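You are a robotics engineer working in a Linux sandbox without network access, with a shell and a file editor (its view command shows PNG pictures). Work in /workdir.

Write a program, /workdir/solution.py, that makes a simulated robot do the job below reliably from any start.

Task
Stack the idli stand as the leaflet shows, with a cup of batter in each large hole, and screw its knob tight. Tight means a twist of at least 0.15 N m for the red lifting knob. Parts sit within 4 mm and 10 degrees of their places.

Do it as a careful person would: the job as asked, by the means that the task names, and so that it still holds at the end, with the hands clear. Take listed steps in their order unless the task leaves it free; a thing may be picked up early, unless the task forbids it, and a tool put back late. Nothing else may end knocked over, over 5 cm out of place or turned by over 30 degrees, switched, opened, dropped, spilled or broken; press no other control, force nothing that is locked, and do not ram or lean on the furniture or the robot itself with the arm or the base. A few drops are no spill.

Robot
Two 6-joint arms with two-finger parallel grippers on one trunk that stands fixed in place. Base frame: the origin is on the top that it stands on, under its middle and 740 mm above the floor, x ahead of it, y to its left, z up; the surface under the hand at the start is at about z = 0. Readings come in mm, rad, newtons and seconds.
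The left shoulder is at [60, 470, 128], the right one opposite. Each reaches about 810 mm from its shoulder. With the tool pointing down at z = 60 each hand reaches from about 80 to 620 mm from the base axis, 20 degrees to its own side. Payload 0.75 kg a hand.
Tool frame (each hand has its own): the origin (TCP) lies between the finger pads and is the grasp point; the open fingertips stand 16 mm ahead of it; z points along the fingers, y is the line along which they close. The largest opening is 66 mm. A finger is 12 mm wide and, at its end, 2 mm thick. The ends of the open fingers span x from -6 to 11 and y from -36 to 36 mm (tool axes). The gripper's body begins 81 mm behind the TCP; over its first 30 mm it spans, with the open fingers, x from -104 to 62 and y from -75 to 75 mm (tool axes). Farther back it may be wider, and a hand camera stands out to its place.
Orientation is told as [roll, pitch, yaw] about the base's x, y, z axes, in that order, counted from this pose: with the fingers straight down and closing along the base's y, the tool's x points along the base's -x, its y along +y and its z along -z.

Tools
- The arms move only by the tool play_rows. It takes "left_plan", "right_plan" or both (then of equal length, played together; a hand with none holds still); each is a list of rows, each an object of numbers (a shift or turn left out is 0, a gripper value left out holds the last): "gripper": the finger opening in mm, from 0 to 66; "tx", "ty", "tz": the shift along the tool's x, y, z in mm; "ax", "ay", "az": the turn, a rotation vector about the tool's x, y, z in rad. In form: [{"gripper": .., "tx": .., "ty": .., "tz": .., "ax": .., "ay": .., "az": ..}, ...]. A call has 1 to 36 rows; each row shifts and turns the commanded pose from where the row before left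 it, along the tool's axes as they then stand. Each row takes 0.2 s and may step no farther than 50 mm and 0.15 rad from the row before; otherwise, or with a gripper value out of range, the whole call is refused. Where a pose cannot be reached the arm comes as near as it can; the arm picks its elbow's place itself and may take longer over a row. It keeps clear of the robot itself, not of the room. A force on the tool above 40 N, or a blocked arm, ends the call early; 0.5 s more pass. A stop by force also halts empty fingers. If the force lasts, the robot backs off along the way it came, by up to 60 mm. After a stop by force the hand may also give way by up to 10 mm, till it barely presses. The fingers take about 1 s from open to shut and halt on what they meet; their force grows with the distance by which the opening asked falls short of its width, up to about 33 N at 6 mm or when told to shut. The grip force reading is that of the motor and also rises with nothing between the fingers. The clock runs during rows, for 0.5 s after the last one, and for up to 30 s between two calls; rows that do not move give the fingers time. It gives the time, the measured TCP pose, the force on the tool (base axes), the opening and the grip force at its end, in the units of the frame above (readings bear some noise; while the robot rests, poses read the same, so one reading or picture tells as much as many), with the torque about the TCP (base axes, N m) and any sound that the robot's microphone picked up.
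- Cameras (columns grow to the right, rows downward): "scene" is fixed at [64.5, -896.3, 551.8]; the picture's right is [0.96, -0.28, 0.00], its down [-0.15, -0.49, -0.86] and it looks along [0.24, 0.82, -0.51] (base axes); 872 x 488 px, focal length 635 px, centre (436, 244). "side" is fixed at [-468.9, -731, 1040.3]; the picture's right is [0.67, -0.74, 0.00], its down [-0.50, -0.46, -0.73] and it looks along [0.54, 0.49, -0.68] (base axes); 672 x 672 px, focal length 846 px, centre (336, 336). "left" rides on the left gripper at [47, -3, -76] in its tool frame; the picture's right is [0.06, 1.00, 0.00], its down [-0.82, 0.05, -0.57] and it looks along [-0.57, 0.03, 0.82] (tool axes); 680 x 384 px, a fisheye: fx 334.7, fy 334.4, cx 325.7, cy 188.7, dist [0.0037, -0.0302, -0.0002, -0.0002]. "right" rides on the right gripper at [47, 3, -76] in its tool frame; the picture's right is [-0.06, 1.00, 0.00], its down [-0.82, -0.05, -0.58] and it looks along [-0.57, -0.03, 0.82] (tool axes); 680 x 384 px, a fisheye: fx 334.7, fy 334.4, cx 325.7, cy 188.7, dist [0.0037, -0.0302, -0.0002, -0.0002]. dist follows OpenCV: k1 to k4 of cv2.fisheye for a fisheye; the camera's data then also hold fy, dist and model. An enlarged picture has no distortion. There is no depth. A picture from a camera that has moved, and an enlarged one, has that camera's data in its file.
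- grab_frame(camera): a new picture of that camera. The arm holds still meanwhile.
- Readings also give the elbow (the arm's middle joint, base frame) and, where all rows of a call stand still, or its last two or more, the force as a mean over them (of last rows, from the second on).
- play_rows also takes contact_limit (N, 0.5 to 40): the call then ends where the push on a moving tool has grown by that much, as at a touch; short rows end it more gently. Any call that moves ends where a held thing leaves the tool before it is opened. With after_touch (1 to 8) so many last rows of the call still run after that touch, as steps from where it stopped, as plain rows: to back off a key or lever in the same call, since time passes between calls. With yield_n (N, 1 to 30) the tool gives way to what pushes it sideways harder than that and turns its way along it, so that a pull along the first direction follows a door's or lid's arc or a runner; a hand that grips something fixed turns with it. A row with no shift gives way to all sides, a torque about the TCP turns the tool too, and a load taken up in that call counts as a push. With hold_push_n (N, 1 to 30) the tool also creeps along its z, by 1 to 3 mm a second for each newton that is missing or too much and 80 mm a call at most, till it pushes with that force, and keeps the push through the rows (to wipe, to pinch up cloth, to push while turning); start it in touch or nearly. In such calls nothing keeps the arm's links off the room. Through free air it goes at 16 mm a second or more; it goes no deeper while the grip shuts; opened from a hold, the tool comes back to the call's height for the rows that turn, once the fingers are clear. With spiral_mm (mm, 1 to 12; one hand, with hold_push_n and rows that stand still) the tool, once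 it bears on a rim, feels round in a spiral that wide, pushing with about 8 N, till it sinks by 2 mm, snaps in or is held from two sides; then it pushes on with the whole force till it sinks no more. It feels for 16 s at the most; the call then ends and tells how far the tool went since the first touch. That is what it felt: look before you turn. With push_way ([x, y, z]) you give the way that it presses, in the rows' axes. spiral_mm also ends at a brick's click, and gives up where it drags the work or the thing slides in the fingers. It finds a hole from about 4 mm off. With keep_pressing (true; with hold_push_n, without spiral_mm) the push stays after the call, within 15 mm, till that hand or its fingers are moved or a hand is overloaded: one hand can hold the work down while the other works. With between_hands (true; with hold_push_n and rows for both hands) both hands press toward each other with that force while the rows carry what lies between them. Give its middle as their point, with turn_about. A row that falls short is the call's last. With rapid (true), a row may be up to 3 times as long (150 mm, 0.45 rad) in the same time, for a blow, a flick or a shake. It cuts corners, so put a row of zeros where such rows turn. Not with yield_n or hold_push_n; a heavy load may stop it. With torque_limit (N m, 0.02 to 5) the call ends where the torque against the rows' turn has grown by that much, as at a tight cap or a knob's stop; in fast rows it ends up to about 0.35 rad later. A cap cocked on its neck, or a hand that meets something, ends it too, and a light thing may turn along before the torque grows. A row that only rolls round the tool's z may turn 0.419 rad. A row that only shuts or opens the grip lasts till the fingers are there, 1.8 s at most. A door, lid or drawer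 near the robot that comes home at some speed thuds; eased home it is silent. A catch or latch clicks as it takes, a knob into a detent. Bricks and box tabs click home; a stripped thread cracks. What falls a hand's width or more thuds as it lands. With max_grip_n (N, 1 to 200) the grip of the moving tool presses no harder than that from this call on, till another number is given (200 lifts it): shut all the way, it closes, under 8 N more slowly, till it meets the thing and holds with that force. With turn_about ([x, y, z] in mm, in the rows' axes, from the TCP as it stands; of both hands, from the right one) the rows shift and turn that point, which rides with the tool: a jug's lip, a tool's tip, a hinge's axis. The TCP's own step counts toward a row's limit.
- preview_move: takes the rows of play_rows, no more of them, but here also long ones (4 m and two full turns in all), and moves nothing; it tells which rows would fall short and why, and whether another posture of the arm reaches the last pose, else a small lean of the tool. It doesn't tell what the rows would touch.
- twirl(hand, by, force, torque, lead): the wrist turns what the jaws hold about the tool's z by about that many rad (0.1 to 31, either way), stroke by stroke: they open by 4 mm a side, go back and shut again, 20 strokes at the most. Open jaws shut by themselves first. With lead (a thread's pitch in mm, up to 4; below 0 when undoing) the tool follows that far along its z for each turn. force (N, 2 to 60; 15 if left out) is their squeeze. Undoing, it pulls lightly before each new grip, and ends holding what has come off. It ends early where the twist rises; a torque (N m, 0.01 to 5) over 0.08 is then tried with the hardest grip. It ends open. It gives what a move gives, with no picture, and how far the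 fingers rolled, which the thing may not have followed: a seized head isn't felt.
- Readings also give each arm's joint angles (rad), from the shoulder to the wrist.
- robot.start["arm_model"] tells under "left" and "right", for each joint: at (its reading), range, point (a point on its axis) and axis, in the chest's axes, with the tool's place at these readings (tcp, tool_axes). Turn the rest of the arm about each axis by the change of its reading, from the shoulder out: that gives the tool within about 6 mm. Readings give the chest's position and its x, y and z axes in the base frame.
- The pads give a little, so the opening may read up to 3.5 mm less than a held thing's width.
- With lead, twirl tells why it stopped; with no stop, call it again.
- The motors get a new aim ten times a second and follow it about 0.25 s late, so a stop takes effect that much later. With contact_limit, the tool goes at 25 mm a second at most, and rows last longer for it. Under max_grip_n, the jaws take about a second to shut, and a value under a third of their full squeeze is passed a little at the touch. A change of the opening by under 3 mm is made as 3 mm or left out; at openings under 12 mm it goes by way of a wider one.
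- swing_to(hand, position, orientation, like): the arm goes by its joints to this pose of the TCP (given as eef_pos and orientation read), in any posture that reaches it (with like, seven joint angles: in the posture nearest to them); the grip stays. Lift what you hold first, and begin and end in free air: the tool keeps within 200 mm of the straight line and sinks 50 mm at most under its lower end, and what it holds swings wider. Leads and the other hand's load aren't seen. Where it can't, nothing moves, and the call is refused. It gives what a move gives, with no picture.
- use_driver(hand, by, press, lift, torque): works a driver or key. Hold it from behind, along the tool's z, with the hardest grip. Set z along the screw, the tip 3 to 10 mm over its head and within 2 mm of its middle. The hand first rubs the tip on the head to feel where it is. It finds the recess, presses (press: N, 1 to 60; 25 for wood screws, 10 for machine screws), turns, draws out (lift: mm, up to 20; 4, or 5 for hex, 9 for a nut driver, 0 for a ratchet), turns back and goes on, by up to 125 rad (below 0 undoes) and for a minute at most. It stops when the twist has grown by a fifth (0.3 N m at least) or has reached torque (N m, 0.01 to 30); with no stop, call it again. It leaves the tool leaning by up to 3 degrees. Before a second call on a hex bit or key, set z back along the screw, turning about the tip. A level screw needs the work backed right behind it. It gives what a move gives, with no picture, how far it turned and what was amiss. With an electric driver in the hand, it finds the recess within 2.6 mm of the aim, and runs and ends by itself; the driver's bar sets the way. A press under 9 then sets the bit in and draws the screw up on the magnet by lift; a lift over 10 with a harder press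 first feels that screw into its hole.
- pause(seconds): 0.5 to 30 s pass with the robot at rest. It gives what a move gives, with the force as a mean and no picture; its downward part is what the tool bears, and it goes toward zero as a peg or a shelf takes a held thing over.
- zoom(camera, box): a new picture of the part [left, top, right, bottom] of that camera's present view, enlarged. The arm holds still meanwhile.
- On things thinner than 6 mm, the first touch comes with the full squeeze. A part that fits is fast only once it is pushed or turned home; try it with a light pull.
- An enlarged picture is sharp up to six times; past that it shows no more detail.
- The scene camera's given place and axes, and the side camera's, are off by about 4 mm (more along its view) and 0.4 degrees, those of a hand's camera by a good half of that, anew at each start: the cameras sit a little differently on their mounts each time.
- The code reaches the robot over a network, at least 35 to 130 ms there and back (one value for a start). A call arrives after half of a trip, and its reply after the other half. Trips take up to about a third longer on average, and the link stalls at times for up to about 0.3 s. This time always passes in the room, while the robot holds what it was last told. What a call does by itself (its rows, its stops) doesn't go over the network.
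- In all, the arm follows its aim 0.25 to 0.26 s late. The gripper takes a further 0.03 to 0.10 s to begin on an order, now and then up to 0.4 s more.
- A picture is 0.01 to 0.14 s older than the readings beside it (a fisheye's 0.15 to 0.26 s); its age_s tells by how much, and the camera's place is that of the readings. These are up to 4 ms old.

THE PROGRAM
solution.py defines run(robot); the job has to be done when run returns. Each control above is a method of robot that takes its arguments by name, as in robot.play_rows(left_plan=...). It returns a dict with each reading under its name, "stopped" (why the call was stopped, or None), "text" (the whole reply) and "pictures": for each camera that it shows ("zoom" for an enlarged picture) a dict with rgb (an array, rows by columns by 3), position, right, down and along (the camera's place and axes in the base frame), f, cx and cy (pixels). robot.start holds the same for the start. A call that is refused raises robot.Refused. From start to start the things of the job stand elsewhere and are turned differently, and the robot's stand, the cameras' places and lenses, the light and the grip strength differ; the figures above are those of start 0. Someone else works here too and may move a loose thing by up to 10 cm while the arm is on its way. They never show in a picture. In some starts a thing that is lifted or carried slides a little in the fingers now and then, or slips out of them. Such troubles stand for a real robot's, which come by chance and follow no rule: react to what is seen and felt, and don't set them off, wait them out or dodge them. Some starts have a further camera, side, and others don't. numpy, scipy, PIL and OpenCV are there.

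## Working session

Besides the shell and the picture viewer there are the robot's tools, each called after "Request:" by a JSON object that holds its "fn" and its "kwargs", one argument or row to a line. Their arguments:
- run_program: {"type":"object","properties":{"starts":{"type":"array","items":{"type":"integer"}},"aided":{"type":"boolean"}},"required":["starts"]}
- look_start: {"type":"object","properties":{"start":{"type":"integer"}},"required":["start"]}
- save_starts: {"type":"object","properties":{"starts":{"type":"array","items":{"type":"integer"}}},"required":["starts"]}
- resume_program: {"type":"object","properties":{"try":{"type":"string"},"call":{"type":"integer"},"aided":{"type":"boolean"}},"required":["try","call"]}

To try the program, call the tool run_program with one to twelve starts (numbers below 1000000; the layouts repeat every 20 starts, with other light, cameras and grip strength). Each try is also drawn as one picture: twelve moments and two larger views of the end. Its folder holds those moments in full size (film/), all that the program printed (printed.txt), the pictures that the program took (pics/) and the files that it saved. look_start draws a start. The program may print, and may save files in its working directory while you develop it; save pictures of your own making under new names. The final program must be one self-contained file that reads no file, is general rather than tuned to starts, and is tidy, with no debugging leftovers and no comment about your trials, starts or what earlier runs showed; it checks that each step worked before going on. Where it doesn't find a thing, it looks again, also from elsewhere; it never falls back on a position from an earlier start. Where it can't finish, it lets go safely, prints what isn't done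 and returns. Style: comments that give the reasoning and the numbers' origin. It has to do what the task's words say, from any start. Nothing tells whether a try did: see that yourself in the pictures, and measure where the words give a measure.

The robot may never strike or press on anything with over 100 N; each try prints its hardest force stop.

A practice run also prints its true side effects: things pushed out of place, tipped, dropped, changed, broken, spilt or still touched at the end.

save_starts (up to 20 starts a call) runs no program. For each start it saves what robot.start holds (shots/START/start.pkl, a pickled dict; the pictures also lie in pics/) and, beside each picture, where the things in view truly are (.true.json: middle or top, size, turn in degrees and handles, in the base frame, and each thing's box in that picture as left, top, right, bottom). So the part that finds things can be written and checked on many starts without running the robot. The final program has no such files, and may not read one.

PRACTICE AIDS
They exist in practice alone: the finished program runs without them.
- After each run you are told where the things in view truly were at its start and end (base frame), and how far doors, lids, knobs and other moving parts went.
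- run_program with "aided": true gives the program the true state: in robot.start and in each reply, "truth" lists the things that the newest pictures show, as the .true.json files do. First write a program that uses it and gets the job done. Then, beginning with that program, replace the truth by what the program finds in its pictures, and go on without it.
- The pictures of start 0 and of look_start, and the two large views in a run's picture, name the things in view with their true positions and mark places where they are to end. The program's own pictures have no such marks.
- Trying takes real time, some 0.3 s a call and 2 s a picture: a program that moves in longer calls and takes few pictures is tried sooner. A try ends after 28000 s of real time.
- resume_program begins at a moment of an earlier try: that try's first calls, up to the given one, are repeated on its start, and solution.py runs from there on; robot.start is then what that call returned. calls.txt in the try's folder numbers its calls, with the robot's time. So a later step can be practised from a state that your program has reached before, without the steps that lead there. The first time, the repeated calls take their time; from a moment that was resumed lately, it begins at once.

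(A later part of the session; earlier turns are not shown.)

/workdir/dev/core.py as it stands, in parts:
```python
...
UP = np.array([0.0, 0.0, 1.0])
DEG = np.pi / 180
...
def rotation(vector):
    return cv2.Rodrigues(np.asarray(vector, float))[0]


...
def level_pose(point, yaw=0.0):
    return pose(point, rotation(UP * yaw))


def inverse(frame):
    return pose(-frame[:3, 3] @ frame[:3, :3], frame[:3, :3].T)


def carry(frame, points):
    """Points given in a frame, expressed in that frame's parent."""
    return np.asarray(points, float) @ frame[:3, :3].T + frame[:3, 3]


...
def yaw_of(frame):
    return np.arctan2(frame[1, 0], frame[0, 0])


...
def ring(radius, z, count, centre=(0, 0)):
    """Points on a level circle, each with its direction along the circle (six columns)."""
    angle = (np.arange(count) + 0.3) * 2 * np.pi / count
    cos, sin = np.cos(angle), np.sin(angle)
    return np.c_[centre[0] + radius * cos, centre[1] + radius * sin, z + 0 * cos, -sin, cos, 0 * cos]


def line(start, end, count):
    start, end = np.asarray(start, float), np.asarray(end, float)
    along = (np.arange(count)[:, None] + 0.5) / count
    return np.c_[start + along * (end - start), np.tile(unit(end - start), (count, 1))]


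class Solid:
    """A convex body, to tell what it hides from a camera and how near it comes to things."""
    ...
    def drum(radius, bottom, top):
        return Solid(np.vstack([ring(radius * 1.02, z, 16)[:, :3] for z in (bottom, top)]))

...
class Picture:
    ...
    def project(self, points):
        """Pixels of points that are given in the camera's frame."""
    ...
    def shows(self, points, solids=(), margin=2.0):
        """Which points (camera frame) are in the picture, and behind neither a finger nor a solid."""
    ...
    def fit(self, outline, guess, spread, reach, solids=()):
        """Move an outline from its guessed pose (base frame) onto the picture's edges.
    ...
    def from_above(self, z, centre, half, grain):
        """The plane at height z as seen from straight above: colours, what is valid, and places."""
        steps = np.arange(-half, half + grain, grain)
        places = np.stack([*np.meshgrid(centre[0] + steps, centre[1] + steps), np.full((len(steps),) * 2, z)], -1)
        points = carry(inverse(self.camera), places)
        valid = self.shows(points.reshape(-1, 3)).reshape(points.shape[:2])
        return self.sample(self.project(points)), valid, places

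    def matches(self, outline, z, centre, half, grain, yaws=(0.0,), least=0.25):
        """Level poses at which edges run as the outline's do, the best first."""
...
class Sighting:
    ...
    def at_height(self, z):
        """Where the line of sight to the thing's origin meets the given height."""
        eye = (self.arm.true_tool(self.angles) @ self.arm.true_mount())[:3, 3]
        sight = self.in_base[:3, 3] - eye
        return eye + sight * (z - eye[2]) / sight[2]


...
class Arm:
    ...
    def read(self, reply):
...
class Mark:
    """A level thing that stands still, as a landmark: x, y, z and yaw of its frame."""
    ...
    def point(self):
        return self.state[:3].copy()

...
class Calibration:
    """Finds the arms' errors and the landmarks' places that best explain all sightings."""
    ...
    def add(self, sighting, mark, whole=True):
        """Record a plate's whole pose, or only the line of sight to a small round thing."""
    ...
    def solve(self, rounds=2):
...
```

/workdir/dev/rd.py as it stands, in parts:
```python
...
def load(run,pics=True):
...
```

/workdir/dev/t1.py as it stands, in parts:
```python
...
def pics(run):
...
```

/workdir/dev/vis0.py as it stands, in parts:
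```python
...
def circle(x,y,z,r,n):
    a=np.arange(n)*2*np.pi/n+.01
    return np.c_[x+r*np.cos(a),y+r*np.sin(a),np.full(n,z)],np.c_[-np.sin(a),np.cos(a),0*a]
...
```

```bash
cd /workdir; cat dev/log.py dev/rd.py dev/t1.py dev/build.py; cat mont.py; ls runs runs/*
```

```text
# ---- dev only: logging wrapper
import pickle as _pk, traceback as _tb
class _Log:
    def __init__(s,robot):
        s._r=robot; s.start=robot.start; s.Refused=robot.Refused; s._f=open('log.pkl','wb'); s.n=0
        s._put('start',{},robot.start)
    def _put(s,name,kw,rep):
        o={k:v for k,v in rep.items() if k!='pictures'}
        o['pictures']={c:{k:(v if k!='rgb' else cv2.imencode('.png',v)[1]) for k,v in p.items()} for c,p in rep.get('pictures',{}).items()}
        _pk.dump((name,kw,o),s._f); s._f.flush()
    def note(s,tag,obj):
        _pk.dump(('note',tag,obj),s._f); s._f.flush()
    def __getattr__(s,name):
        def f(**kw):
            rep=getattr(s._r,name)(**kw); s.n+=1; s._put(name,kw,rep); return rep
        return f
_run=run
def run(robot):
    _run(_Log(robot))
import pickle,cv2,numpy as np,glob
def load(run,pics=True):
    if isinstance(run,int): run=glob.glob(f'/workdir/runs/{run:03d}_*')[0]
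    out=[]
    with open(run+'/log.pkl','rb') as f:
        while True:
            try: e=pickle.load(f)
            except EOFError: break
            if e[0]!='note' and pics:
                for p in e[2]['pictures'].values(): p['rgb']=cv2.imdecode(p['rgb'],1)
            out.append(e)
    return out
import sys,time; sys.path.insert(0,'/workdir/dev')
from core import *
import rd
np.set_printoptions(suppress=True,linewidth=200,precision=2)
class Fake:
    def __init__(s,start): s.start=start
HOLES=[np.array([x,y])*36.06 for x,y in((1,1),(-1,1),(-1,-1),(1,-1))]
PL=np.vstack([ring(25.4,0,48,c) for c in HOLES]+[ring(2.8,0,10,np.array(d)*r) for d in((1,0),(0,1),(-1,0),(0,-1)) for r in(56,70)]+[ring(88,2,96)])
def overlay(pic,items,sc=1):
    im=cv2.resize(pic.rgb[:,:,::-1],None,fx=sc,fy=sc,interpolation=cv2.INTER_CUBIC)
    for X,col in items:
        for u in pic.project(X[X[:,2]>1]):
            if np.abs(u).max()<3000: cv2.circle(im,tuple(np.round(((u+.5)*sc-.5)*8).astype(int)),6,col,-1,cv2.LINE_AA,3)
    return im
def pics(run):
    L=rd.load(run); rb=Fake(L[0][2]); arms={h:Arm(rb,h) for h in('left','right')}; P=[]
    for n,kw,r in L:
        if n=='note': continue
        if 'left_eef_pos' in r:
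            for a in arms.values(): a.read(r)
        for c,d in r['pictures'].items():
            h=kw.get('camera',c)
            if h in arms: P.append(Picture(d,arms[h]))
    return arms,P
if __name__=='__main__':
    arms,P=pics(4); ims=[]
    for p in P[-6::2]+P[:1]:
        g=np.stack(np.meshgrid(np.linspace(-1.8,1.8,120),np.linspace(-.9,.9,70),[1]),-1).reshape(-1,3)*200
        ims.append(overlay(p,[(g[~p.shows(g,margin=0)],(0,255,255))]))
    cv2.imwrite('../pics/m.png',np.vstack([np.hstack(ims[:2]),np.hstack(ims[2:])]))
    for st in range(3):
        arms,P=pics(f'/workdir/runs/005_start{st}'); cal=Calibration(list(arms.values())); marks=[]; t=time.time()
        for p in P:
            c=p.camera; ctr=c[:3,3]+c[:3,2]*250; out=[]
            for g in p.matches(PL,14,ctr,300,2.0,np.arange(0,90,6)*DEG,0.12)[:4]:
                s=p.fit(lambda e:PL,g,[20,20,15,.08,.08,.1],7)
                if s is None: continue
                out.append((round(s.match,2),round(s.cover,2)))
                if s.match>.6 and s.cover>.4:
                    w=s.in_base; m=[m for m in marks if np.hypot(*(m.point-w[:3,3])[:2])<80]
                    if not m: m=[Mark([*w[:2,3],14],yaw_of(w),10)]; marks+=m
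                    cal.add(s,m[0]); cal.solve(3)
            if st==0: print(out,end=' ')
        print('\n',time.time()-t,[m.state for m in marks]); cal.solve(4)
        for a in arms.values(): print(a.name,np.degrees(a.errors[:6]),a.errors[6:9],np.degrees(a.errors[9:12]),a.errors[12:15],np.degrees(a.errors[15:22]),a.errors[22:])
        print(np.array(cal.misses))
import sys
open('/workdir/solution.py','w').write('\n'.join(open('/workdir/dev/'+p+'.py').read() for p in sys.argv[1:]))
import sys,cv2,numpy as np
out,cols,w=sys.argv[1],int(sys.argv[2]),int(sys.argv[3])
ims=[]
for f in sys.argv[4:]:
    im=cv2.imread(f)
    h=int(im.shape[0]*w/im.shape[1]); im=cv2.resize(im,(w,h),interpolation=cv2.INTER_AREA if w<im.shape[1] else cv2.INTER_CUBIC)
    cv2.putText(im,f.split('/')[-1][:-4],(4,16),0,0.5,(0,255,255),1)
    ims.append(im)
rows=[]
for i in range(0,len(ims),cols):
    r=ims[i:i+cols]; H=max(x.shape[0] for x in r)
    r=[np.pad(x,((0,H-x.shape[0]),(0,0),(0,0))) for x in r]+[np.zeros((H,w,3),np.uint8)]*(cols-len(r))
    rows.append(np.hstack(r))
cv2.imwrite(out,np.vstack(rows))
runs:
002_start0
003_start0
004_start0
005_start0
005_start1
005_start2
006_start0

runs/002_start0:
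calls.txt
film
film.png
pics
printed.txt
solution.py

runs/003_start0:
calls.txt
film
film.png
pics
printed.txt
solution.py

runs/004_start0:
calls.txt
film
film.png
log.pkl
pics
printed.txt
solution.py

runs/005_start0:
calls.txt
film
film.png
log.pkl
pics
printed.txt
solution.py

runs/005_start1:
calls.txt
film
film.png
log.pkl
pics
printed.txt
solution.py

runs/005_start2:
calls.txt
film
film.png
log.pkl
pics
printed.txt
solution.py

runs/006_start0:
calls.txt
film
film.png
log.pkl
pics
printed.txt
solution.py
```

View /workdir/start0/pics/000_scene.png

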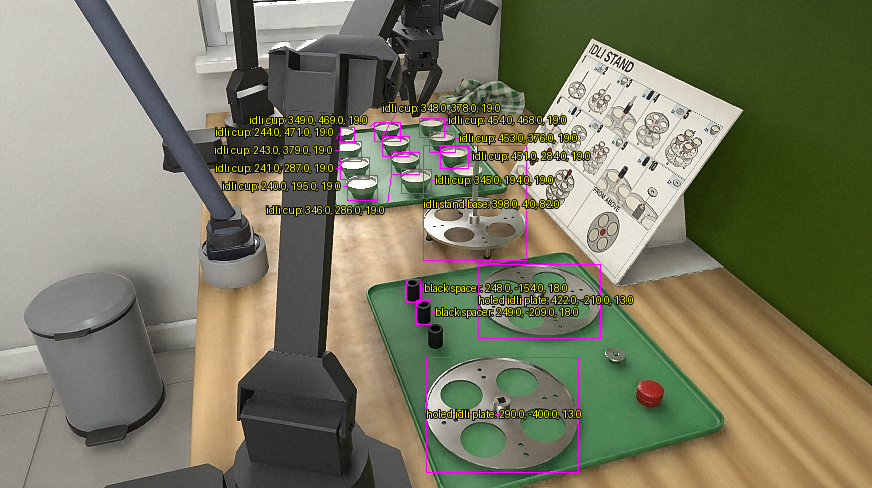

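View /workdir/start0/pics/000_side.png

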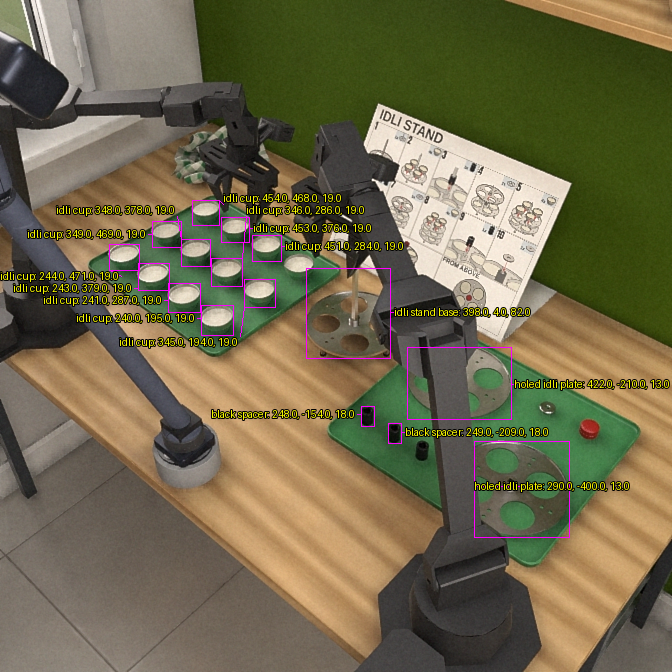

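```bash
cd /workdir; cat start0/pics/000_scene.true.json 2>/dev/null | head -c 1500; ls start0/pics shots/0 shots/0/pics; python3 - <<'E'
import json,glob
f=glob.glob('shots/0/pics/*scene*.true.json')[0]
d=json.load(open(f))
for t in (d if isinstance(d,list) else d.get('things',d)): print(t)
E
```

```text
shots/0:
pics
start.pkl

shots/0/pics:
000_left.json
000_left.png
000_left.true.json
000_right.json
000_right.png
000_right.true.json
000_scene.json
000_scene.png
000_scene.true.json
000_side.json
000_side.png
000_side.true.json

start0/pics:
000_left.json
000_left.png
000_right.json
000_right.png
000_scene.json
000_scene.png
000_side.json
000_side.png
{'name': 'idli stand base', 'centre': [398.0, 4.0, 82.0], 'size': [176.0, 176.0, 164.0], 'yaw': -93.0, 'tilt': 0, 'foot_top_z': [0.0, 164.0], 'box': [423, 145, 526, 260]}
{'name': 'idli cup', 'centre': [244.0, 471.0, 19.0], 'size': [58.0, 58.0, 30.0], 'yaw': -91.0, 'tilt': 0, 'foot_top_z': [4.0, 34.0], 'box': [340, 127, 354, 142]}
{'name': 'idli cup', 'centre': [243.0, 379.0, 19.0], 'size': [58.0, 58.0, 30.0], 'yaw': -91.0, 'tilt': 0, 'foot_top_z': [4.0, 34.0], 'box': [339, 141, 361, 161]}
{'name': 'idli cup', 'centre': [241.0, 287.0, 19.0], 'size': [58.0, 58.0, 30.0], 'yaw': -91.0, 'tilt': 0, 'foot_top_z': [4.0, 34.0], 'box': [340, 157, 369, 179]}
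{'name': 'idli cup', 'centre': [240.0, 195.0, 19.0], 'size': [58.0, 58.0, 30.0], 'yaw': -91.0, 'tilt': 0, 'foot_top_z': [4.0, 34.0], 'box': [347, 175, 377, 200]}
{'name': 'black spacer', 'centre': [248.0, -154.0, 18.0], 'size': [20.0, 19.0, 27.0], 'yaw': -89.0, 'tilt': 0, 'foot_top_z': [4.0, 31.0], 'box': [406, 279, 420, 302]}
{'name': 'holed idli plate', 'centre': [422.0, -210.0, 13.0], 'size': [176.0, 176.0, 17.0], 'yaw': -89.0, 'tilt': 0, 'foot_top_z': [4.0, 21.0], 'box': [478, 264, 600, 338]}
{'name': 'idli cup', 'centre': [349.0, 469.0, 19.0], 'size': [58.0, 58.0, 30.0], 'yaw': -91.0, 'tilt': 0, 'foot_top_z': [4.0, 34.0], 'box': [374, 122, 400, 141]}
{'name': 'idli cup', 'centre': [348.0, 378.0, 19.0], 'size': [58.0, 58.0, 30.0], 'yaw': -91.0, 'tilt': 0, 'foot_top_z': [4.0, 34.0], 'box': [382, 136, 409, 156]}
{'name': 'idli cup', 'centre': [346.0, 286.0, 19.0], 'size': [58.0, 58.0, 30.0], 'yaw': -91.0, 'tilt': 0, 'foot_top_z': [4.0, 34.0], 'box': [391, 152, 419, 174]}
{'name': 'idli cup', 'centre': [345.0, 194.0, 19.0], 'size': [58.0, 58.0, 30.0], 'yaw': -91.0, 'tilt': 0, 'foot_top_z': [4.0, 34.0], 'box': [401, 169, 431, 193]}
{'name': 'black spacer', 'centre': [249.0, -209.0, 18.0], 'size': [20.0, 19.0, 27.0], 'yaw': -89.0, 'tilt': 0, 'foot_top_z': [4.0, 31.0], 'box': [416, 300, 431, 324]}
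{'name': 'holed idli plate', 'centre': [290.0, -400.0, 13.0], 'size': [176.0, 176.0, 17.0], 'yaw': -89.0, 'tilt': 0, 'foot_top_z': [4.0, 21.0], 'box': [426, 357, 578, 472]}
{'name': 'idli cup', 'centre': [454.0, 468.0, 19.0], 'size': [58.0, 58.0, 30.0], 'yaw': -91.0, 'tilt': 0, 'foot_top_z': [4.0, 34.0], 'box': [419, 118, 444, 137]}
{'name': 'idli cup', 'centre': [453.0, 376.0, 19.0], 'size': [58.0, 58.0, 30.0], 'yaw': -91.0, 'tilt': 0, 'foot_top_z': [4.0, 34.0], 'box': [429, 131, 455, 152]}
{'name': 'idli cup', 'centre': [451.0, 284.0, 19.0], 'size': [58.0, 58.0, 30.0], 'yaw': -91.0, 'tilt': 0, 'foot_top_z': [4.0, 34.0], 'box': [440, 146, 468, 168]}
```

```bash
cd /workdir; cat dev/expB.py; ls runs/005_start0/pics | head -80 | tr '\n' ' '; python3 mont.py pics/m.png 3 560 shots/{0,3,7,11,14,18}/pics/000_right.png shots/{0,3,7,11,14,18}/pics/000_left.png
```

```text
def run(robot):
    b=B(robot); rng=np.random.default_rng(1)
    T=[t for p in [robot.start['truth']] for t in (p if isinstance(p,list) else p['things'])]
    print(type(robot.start['truth']),len(T))
    stand=[np.array(t['centre']) for t in T if 'stand' in t['name']][0]*[1,1,0]+[0,0,25]
    plates=[np.array(t['centre']) for t in T if 'plate' in t['name']]
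    cups=[np.array(t['centre']) for t in T if 'cup' in t['name']]
    b.go('left',[230,400,230],ori(0,0))
    for h,targets,n in (('right',plates+[stand],22),('left',[np.mean(cups,0),stand,stand],14)):
        K=Kin(robot.start,h); sh=K.pt[1]; todo=[]
        while len(todo)<n:
            t=targets[rng.integers(len(targets))]
            az=np.degrees(np.arctan2(*(t-sh)[1::-1]))
            R=Rot.from_euler('z',az+rng.uniform(-50,50),degrees=True).as_matrix()@ori(0,rng.uniform(-10,35),rng.uniform(-110,110))
            d=R@[-np.sin(.3),0,np.cos(.3)]
            if d[2]>-.6: continue
            p=t-d*rng.uniform(200,290)-R@[47,0,-76]
            q,ok=K.ik(p,R,K.at)
            if not ok or q[2]<.5 or abs(q[5])>2.8 or p[2]<110 or p[0]>420 or p[0]<170: continue
            if np.linalg.norm((p-stand)[:2])<150 and p[2]<200: continue
            todo.append((q[0],p,R))
        todo.sort(key=lambda x:x[0])
        for _,p,R in todo:
            if np.linalg.norm((p-stand)[:2])<220:
                c=b.cmd[h][0]; z=max(c[2],p[2],200); b.go(h,[c[0],c[1],z],wait=0,quiet=True); b.go(h,[p[0],p[1],z],R,wait=0,quiet=True)
            r=b.go(h,p,R,wait=4)
            if 'reach' in r['text']: print('SHORT'); b.cmd[h]=pose(r,h)
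            robot.grab_frame(camera=h)
        c=b.cmd[h][0]; b.go(h,[c[0],c[1],max(200,c[2])],quiet=True)
        b.go(h,[230,np.sign(sh[1])*400,230],ori(0,0))
000_left.json 000_left.png 000_right.json 000_right.png 000_scene.json 000_scene.png 000_side.json 000_side.png 004_right.json 004_right.png 006_right.json 006_right.png 008_right.json 008_right.png 011_right.json 011_right.png 013_right.json 013_right.png 016_right.json 016_right.png 018_right.json 018_right.png 020_right.json 020_right.png 023_right.json 023_right.png 026_right.json 026_right.png 029_right.json 029_right.png 031_right.json 031_right.png 034_right.json 034_right.png 036_right.json 036_right.png 039_right.json 039_right.png 041_right.json 041_right.png 044_right.json 044_right.png 046_right.json 046_right.png 051_right.json 051_right.png 053_right.json 053_right.png 056_right.json 056_right.png 058_right.json 058_right.png 064_left.json 064_left.png 066_left.json 066_left.png 068_left.json 068_left.png 071_left.json 071_left.png 073_left.json 073_left.png 076_left.json 076_left.png 078_left.json 078_left.png 081_left.json 081_left.png 083_left.json 083_left.png 086_left.json 086_left.png 088_left.json 088_left.png 091_left.json 091_left.png 095_left.json 095_left.png 098_left.json 098_left.png 
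```

View /workdir/pics/m.png

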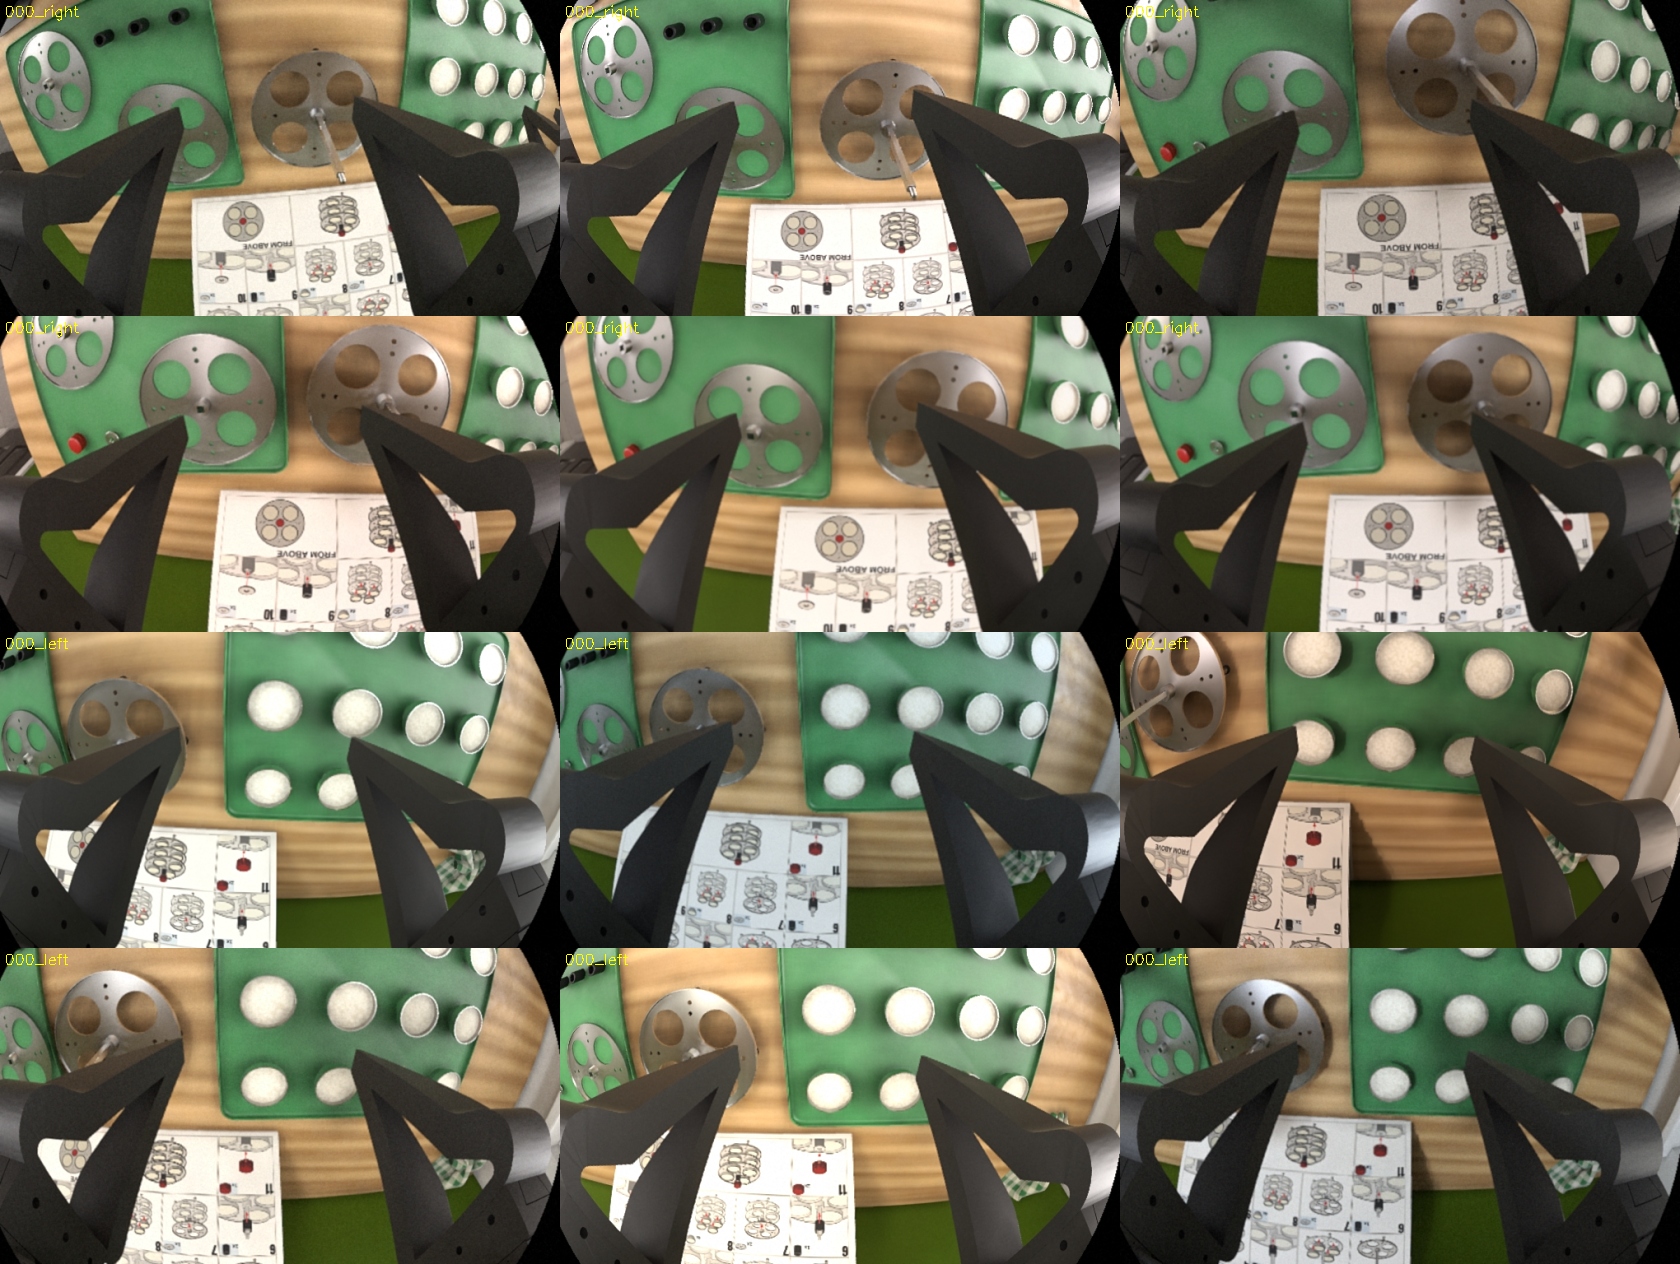

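```bash
cd /workdir
cat > dev/parts.py <<'E'

# ---------------------------------------------------------------- the parts

# Sizes were measured in calibrated pictures. Each part's frame lies in the middle of its top face
# (a plate's in that of its sheet).
TRAY_FLOOR = 4.0
HOLES = 36.06 * np.array([(1, 1, 0), (-1, 1, 0), (-1, -1, 0), (1, -1, 0)], float)
SHEET, HUB_RADIUS, HUB_TOP = 3.0, 10.0, 14.0
TIER = 44.0                    # sheet, hub and spacer
SHOULDER, TIP = 128.0, 140.0   # over the base's sheet: where the square post ends, and the stud
STAND_SHEET = 24.0             # over the table
CUP_BAND = 12.0                # the straight part of a cup, which stays above its plate


class Kind:
    """A round part: its size, its outline as a camera sees it, and its colour."""

    def __init__(self, name, radius, height, bore=0.0, tint=None, walls=0.0, rest=None):
        self.name, self.radius, self.height, self.bore, self.tint, self.walls = name, radius, height, bore, tint, walls
        self.rest = TRAY_FLOOR + height if rest is None else rest  # the frame's height on a tray
        self.top = np.vstack([ring(radius, 0, 48)] + ([ring(bore, 0, 16)] if bore else []))
        self.solid = Solid.drum(radius, -height, 0)

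    def outline(self, eye):
        """The top's edges; for a part with plain walls also their sides and their foot."""
        away = np.hypot(eye[0], eye[1])
        if not self.walls or away < 1.3 * self.radius:
            return self.top
        toward, side = np.r_[eye[:2] / away, 0], np.arccos(self.radius / away)
        foot = ring(self.radius, -self.walls, 48)
        count = int(np.clip(24 * self.walls / self.radius * away / np.linalg.norm(eye) / np.pi, 1, 12))
        edges = [rotation(UP * turn) @ toward * self.radius for turn in (side, -side)]
        far = self.top[:, :3] @ toward < self.radius * np.cos(side)
        return np.vstack([self.top[far | (np.arange(len(far)) >= 48)], foot[~far[:48]]]
                         + [line(edge, edge - UP * self.walls, count) for edge in edges])

    def candidates(self, picture, z, centre, half):
        """Rough poses: patches of the part's colour and size, or edges like its top's."""
        grain = max(0.7, self.radius / 10)
        if self.tint is None:
            return picture.matches(self.top, z, centre, half, grain, least=0.2)
        sunk = self.walls / 2
        image, valid, places = picture.from_above(z - sunk, centre, half + 2 * self.radius, grain)
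        tint = self.tint(image ** 2 / 255).astype(np.float32)

        def mean(radius):
            width = radius / grain
            weight = cv2.GaussianBlur(valid.astype(np.float32), (0, 0), width)
            return cv2.GaussianBlur(tint * valid, (0, 0), width) / (weight + 1e-6)

        score = (mean(0.5 * self.radius) - mean(1.2 * self.radius)) * valid
        peaks = (score >= cv2.dilate(score, np.ones((int(2 * self.radius / grain) | 1,) * 2, np.uint8))) & (score > 0.1)
        return [level_pose(places[cell] + UP * sunk) for cell in sorted(zip(*np.nonzero(peaks)), key=lambda c: -score[c])]

    def has_colour(self, picture, frame, solids=()):
        if self.tint is None:
            return True
        inner = np.vstack([ring(self.bore + share * (self.radius - self.bore), 0, 12)[:, :3] for share in (0.35, 0.65)])
        colours = picture.colours(carry(frame, inner), solids)
        return len(colours) >= 6 and np.median(self.tint(colours)) > 0.5


def paleness(rgb):
    """Batter is bright in all three colours; trays, wood and shaded steel are not."""
    return np.clip((rgb.min(-1) - 70) / 80, 0, 1)


def blackness(rgb):
    return np.clip((105 - rgb.max(-1)) / 60, 0, 1)


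def redness(rgb):
    """The knob has over twice as much red as green; the wood has at most 1.6 times."""
    return np.clip(rgb[..., 0] / (rgb[..., 1] + 10) - 1.3, 0, 1)


class PlateKind(Kind):
    def __init__(self):
        super().__init__('plate', 88.0, SHEET)
        small = [ring(2.8, 0, 10, np.array(way) * radius)
                 for way in ((1, 0), (0, 1), (-1, 0), (0, -1)) for radius in (56, 70)]
        self.top = np.vstack([ring(25.4, 0, 48, hole) for hole in HOLES] + small + [ring(self.radius, 2, 96)])

    def candidates(self, picture, z, centre, half):
        return picture.matches(self.top, z, centre, half, 2.0, np.arange(0, 90, 6) * DEG, 0.12)


PLATE = PlateKind()
CUP = Kind('cup', 28.8, 30.0, tint=paleness)
SPACER = Kind('spacer', 10.0, 27.0, 6.25, blackness, walls=27.0)
WASHER = Kind('washer', 13.0, 2.0, 3.6, rest=14.0)  # it lies on a pedestal
KNOB = Kind('knob', 15.0, 20.0, tint=redness, walls=17.0)
E
cat > dev/t2.py <<'E'
import sys,time,json,glob,pickle; sys.path.insert(0,'/workdir/dev')
exec(open('/workdir/dev/core.py').read()); exec(open('/workdir/dev/parts.py').read())
import rd
np.set_printoptions(suppress=True,linewidth=200,precision=2)
exec(open('/workdir/dev/t1.py').read().split("class Fake")[1].split("if __name__")[0].join(["class Fake",""]).replace("HOLES=","_H=").replace("for c in HOLES","for c in _H"))
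def calibrated(st):
    arms,P=pics(f'/workdir/runs/005_start{st}')
    try:
        e=pickle.load(open(f'/workdir/dev/cal{st}.pkl','rb'))
        for h in arms: arms[h].errors=e[h]
        return arms,P
    except FileNotFoundError: pass
    cal=Calibration(list(arms.values())); marks=[]
    for p in P:
        c=p.camera; ctr=c[:3,3]+c[:3,2]*250
        for g in PLATE.candidates(p,14,ctr,300)[:4]:
            s=p.fit(PLATE.outline,g,[20,20,15,.08,.08,.1],7)
            if s and s.match>.8 and s.cover>.4:
                w=s.in_base; m=[m for m in marks if np.hypot(*(m.point-w[:3,3])[:2])<80]
                if not m: m=[Mark([*w[:2,3],14],yaw_of(w),10)]; marks+=m
                cal.add(s,m[0]); cal.solve(3)
    marks.sort(key=lambda m:-m.point[2])
    for m,z in zip(marks,(24,7,7)): m.height=z; m.height_spread=.2
    cal.solve(5); pickle.dump({h:a.errors for h,a in arms.items()},open(f'/workdir/dev/cal{st}.pkl','wb'))
    return arms,P
if __name__=='__main__':
  for st in range(3):
    arms,P=calibrated(st)
    for kind in (CUP,SPACER,WASHER,KNOB):
        found=[]; t=time.time()
        for i,p in enumerate(P):
            c=p.camera; ctr=c[:3,3]+c[:3,2]*250
            for g in kind.candidates(p,kind.rest,ctr,220)[:20]:
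                if not kind.has_colour(p,g): continue
                s=p.fit(kind.outline,g,[6,6,.05,.001,.001,.001],4)
                if s and s.cover>.5 and kind.has_colour(p,s.in_base): found.append((s.at_height(kind.rest),s.match,i))
        cl=[]
        for f in sorted(found,key=lambda f:-f[1]):
            for c in cl:
                if np.linalg.norm(c[0][0]-f[0])<5: c.append(f); break
            else: cl.append([f])
        print(st,kind.name,round(time.time()-t,1))
        for c in sorted(cl,key=lambda c:-len(c))[:16 if kind is CUP else 6]:
            X=np.array([f[0] for f in c]); print('   ',len(c),np.median(X,0)[:2],X.std(0)[:2],np.percentile([f[1] for f in c],[0,25,50,100]))
E
cd dev; python3 t2.py
```

```text
0 cup 4.2
    8 [345.92 379.63] [1.48 1.82] [0.58 0.68 0.77 0.96]
    8 [347.69 288.48] [1.19 1.45] [0.58 0.6  0.75 0.91]
    7 [346.38 196.63] [1.47 1.39] [0.73 0.83 0.97 1.  ]
    6 [452.01 380.71] [1.29 2.03] [0.52 0.53 0.63 0.83]
    5 [451.47 288.11] [0.68 1.32] [0.71 0.92 1.   1.  ]
    5 [453.45 473.1 ] [1.72 1.42] [0.62 0.73 1.   1.  ]
    5 [450.56 197.25] [2.05 1.06] [0.81 0.9  0.96 1.  ]
    5 [242.52 380.33] [1.71 2.13] [0.85 0.9  0.91 1.  ]
    4 [343.28 286.38] [1.18 1.54] [0.9  0.94 0.98 1.  ]
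    4 [241.94 289.41] [0.81 1.99] [0.79 0.79 0.86 1.  ]
    4 [347.96 381.37] [0.92 0.74] [0.56 0.72 0.78 0.94]
    4 [243.29 474.06] [0.16 1.22] [0.81 0.83 0.85 0.9 ]
    3 [348.04 474.63] [1.33 1.19] [0.62 0.72 0.81 1.  ]
    2 [446.84 286.06] [1.27 0.7 ] [0.75 0.81 0.88 1.  ]
    2 [341.14 194.94] [0.52 1.7 ] [0.86 0.89 0.92 0.98]
    2 [237.01 197.4 ] [0.43 0.48] [0.75 0.77 0.78 0.82]
0 spacer 5.7
    4 [ 251.71 -223.28] [2.06 0.52] [0.51 0.53 0.54 0.6 ]
    3 [ 249.8  -169.48] [1.41 1.72] [0.57 0.57 0.57 0.6 ]
    3 [ 257.33 -265.79] [1.13 1.74] [0.51 0.53 0.56 0.59]
    2 [ 251.92 -276.85] [0.67 1.42] [0.51 0.51 0.52 0.52]
    1 [ 251.07 -154.05] [0. 0.] [0.96 0.96 0.96 0.96]
    1 [ 252.78 -209.23] [0. 0.] [0.93 0.93 0.93 0.93]
0 washer 7.0
    10 [ 466.64 -357.33] [1.14 0.27] [0.83 0.88 0.91 1.  ]
    5 [505.77 511.78] [1.45 1.34] [0.55 0.61 0.62 0.73]
    4 [ 425.18 -213.1 ] [0.76 1.32] [0.56 0.59 0.61 0.62]
    4 [428.95  65.05] [1.32 0.83] [0.59 0.61 0.61 0.62]
    4 [ 590.45 -119.91] [1.69 2.69] [0.55 0.55 0.55 0.58]
    3 [ 435.03 -199.84] [1.63 1.03] [0.69 0.7  0.7  0.87]
0 knob 1.7
    4 [ 471.08 -432.41] [0.16 0.85] [0.6  0.6  0.64 0.72]
1 cup 3.4
    14 [346.87 377.35] [1.2 1.1] [0.52 0.65 0.77 0.88]
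    11 [341.46 285.64] [0.99 1.6 ] [0.56 0.78 0.85 1.  ]
    8 [336.75 193.52] [1.29 1.91] [0.77 0.82 0.95 1.  ]
    7 [442.22 189.38] [1.26 1.56] [0.6  0.92 0.98 1.  ]
    6 [452.12 372.09] [1.09 1.81] [0.58 0.6  0.64 0.96]
    5 [241.87 383.02] [1.12 0.92] [0.89 0.96 0.97 1.  ]
    5 [246.83 474.79] [0.87 0.26] [0.69 0.84 0.95 0.97]
    5 [446.75 280.72] [0.48 1.03] [0.75 0.88 0.88 0.94]
    5 [455.33 464.98] [1.47 0.88] [0.71 0.73 0.85 0.92]
    3 [236.86 290.95] [0.08 0.58] [0.69 0.78 0.88 0.95]
    3 [232.43 198.78] [0.51 0.35] [0.94 0.94 0.94 0.94]
    2 [352.58 468.98] [0.4  0.16] [0.83 0.84 0.84 0.85]
    2 [451.83 374.4 ] [0.49 0.16] [0.73 0.76 0.79 0.85]
    2 [223.92 122.62] [1.17 1.96] [0.6  0.62 0.64 0.67]
    2 [386.68  65.38] [0.94 0.99] [0.54 0.54 0.54 0.54]
    1 [349.49 462.32] [0. 0.] [0.83 0.83 0.83 0.83]
1 spacer 4.7
    3 [ 237.5  -162.23] [1.86 0.98] [0.52 0.56 0.6  0.62]
    2 [ 237.25 -217.27] [0.68 0.2 ] [0.55 0.57 0.6  0.66]
    2 [ 242.41 -259.78] [0.2  0.49] [0.51 0.51 0.52 0.52]
    1 [ 237.75 -201.17] [0. 0.] [0.78 0.78 0.78 0.78]
    1 [ 234.77 -272.52] [0. 0.] [0.53 0.53 0.53 0.53]
    1 [ 276.68 -396.35] [0. 0.] [0.51 0.51 0.51 0.51]
1 washer 6.3
    10 [ 448.67 -356.7 ] [1.77 0.49] [0.83 0.89 0.92 0.98]
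    4 [565.55 175.62] [1.07 0.65] [0.55 0.57 0.59 0.62]
    3 [492.71 149.26] [1.09 1.54] [0.53 0.61 0.69 0.73]
    3 [ 490.32 -124.5 ] [1.72 0.34] [0.55 0.6  0.66 0.69]
    3 [548.9  159.53] [2.25 0.02] [0.52 0.52 0.52 0.58]
    2 [577.57  55.4 ] [1.42 0.3 ] [0.78 0.8  0.83 0.88]
1 knob 1.6
    3 [ 451.74 -432.75] [0.21 0.2 ] [0.62 0.62 0.62 0.75]
2 cup 4.3
    7 [354.78 368.81] [1.66 0.92] [0.77 0.8  0.81 1.  ]
    7 [348.33 278.84] [1.32 2.37] [0.7  0.76 0.83 0.94]
    6 [344.74 184.97] [1.64 1.22] [0.83 0.94 0.95 0.97]
    5 [451.13 277.15] [2.29 2.72] [0.52 0.79 0.92 1.  ]
    5 [460.92 364.52] [0.63 1.67] [0.85 0.95 0.97 1.  ]
    5 [351.72 373.85] [1.7  1.28] [0.72 0.81 0.94 0.98]
    5 [451.15 180.77] [1.76 2.09] [0.79 0.9  0.92 0.96]
    4 [465.59 458.86] [0.37 0.8 ] [0.83 0.86 0.9  1.  ]
    4 [456.93 273.  ] [1.54 1.36] [0.92 0.95 0.96 1.  ]
    3 [361.51 463.  ] [1.48 0.65] [0.9  0.91 0.92 1.  ]
    3 [352.47 275.31] [1.81 0.93] [0.74 0.85 0.96 1.  ]
    3 [255.45 466.42] [2.14 0.41] [0.79 0.82 0.85 0.88]
    2 [346.35 285.51] [1.09 1.64] [0.67 0.75 0.83 1.  ]
    2 [248.06 281.98] [0.34 0.03] [0.79 0.84 0.9  1.  ]
    2 [352.21 368.9 ] [0.86 0.01] [0.77 0.82 0.87 0.96]
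    2 [342.5  190.67] [1.01 1.61] [0.92 0.92 0.93 0.94]
2 spacer 4.9
    4 [ 250.21 -279.99] [0.33 0.67] [0.51 0.54 0.56 0.62]
    3 [ 240.91 -239.71] [2.05 0.5 ] [0.59 0.6  0.6  0.6 ]
    3 [ 238.4  -185.57] [1.61 1.14] [0.53 0.56 0.59 0.59]
    1 [344.92 417.36] [0. 0.] [0.58 0.58 0.58 0.58]
    1 [ 246.31 -238.71] [0. 0.] [0.56 0.56 0.56 0.56]
    1 [ 244.86 -295.89] [0. 0.] [0.51 0.51 0.51 0.51]
2 washer 7.1
    11 [ 460.39 -370.33] [1.75 0.46] [0.69 0.75 0.89 0.94]
    5 [407.93 -86.42] [0.66 2.13] [0.52 0.56 0.61 0.64]
    5 [411.92  23.18] [0.83 0.64] [0.53 0.53 0.55 0.55]
    4 [521.31 497.81] [1.53 0.84] [0.52 0.62 0.66 0.69]
    3 [386.04  68.38] [1.49 1.95] [0.55 0.55 0.55 0.67]
    3 [390.58 -83.24] [1.84 0.56] [0.53 0.55 0.58 0.59]
2 knob 1.9
    1 [ 458.51 -444.46] [0. 0.] [0.69 0.69 0.69 0.69]
    1 [ 470.6  -448.44] [0. 0.] [0.52 0.52 0.52 0.52]
```

```bash
cd /workdir/dev; cat >> t2.py <<'E'
def crop(p,kind,frame,size=150,extra=(),raw=False):
    f=inverse(p.camera)@frame; X=carry(f,kind.outline(inverse(f)[:3,3])[:,:3]); c=p.project(f[:3,3][None])[0]
    r=max(12,2.2*kind.radius*p.focal[0]/np.linalg.norm(f[:3,3])) if kind.radius<20 else 1.5*kind.radius*p.focal[0]/np.linalg.norm(f[:3,3]); sc=size/(2*r)
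    M=np.array([[sc,0,size/2-sc*c[0]],[0,sc,size/2-sc*c[1]]]); im=cv2.warpAffine(p.rgb[:,:,::-1],M,(size,size),flags=cv2.INTER_CUBIC)
    if not raw:
      for Y,col in [(X,(0,255,255))]+[(carry(inverse(p.camera),e),(255,0,255)) for e in extra]:
        for u in p.project(Y): cv2.circle(im,tuple(np.round((M@np.r_[u,1])*8).astype(int)),5,col,-1,cv2.LINE_AA,3)
    return im
def sheet(ims,cols,name='/workdir/pics/m.png'):
    ims=ims+[ims[0]*0]*(-len(ims)%cols); cv2.imwrite(name,np.vstack([np.hstack(ims[i:i+cols]) for i in range(0,len(ims),cols)]))
E
cat > t3.py <<'E'
exec(open('t2.py').read().replace("__name__=='__main__'","0"))
arms,P=calibrated(0); ims=[]
for kind,xy in ((SPACER,(252.5,-209)),(KNOB,(470,-432)),(CUP,(346,287.5)),(WASHER,(466.6,-357.3))):
    n=0
    for p in P:
        f=level_pose([*xy,kind.rest])
        if p.shows(carry(inverse(p.camera)@f,kind.top[:,:3])).mean()>.9 and n<8: ims.append(crop(p,kind,f,190)); n+=1
    ims+=[ims[0]*0]*(8-n)
sheet(ims,8)
E
python3 t3.py
```

```text
(no output)
```

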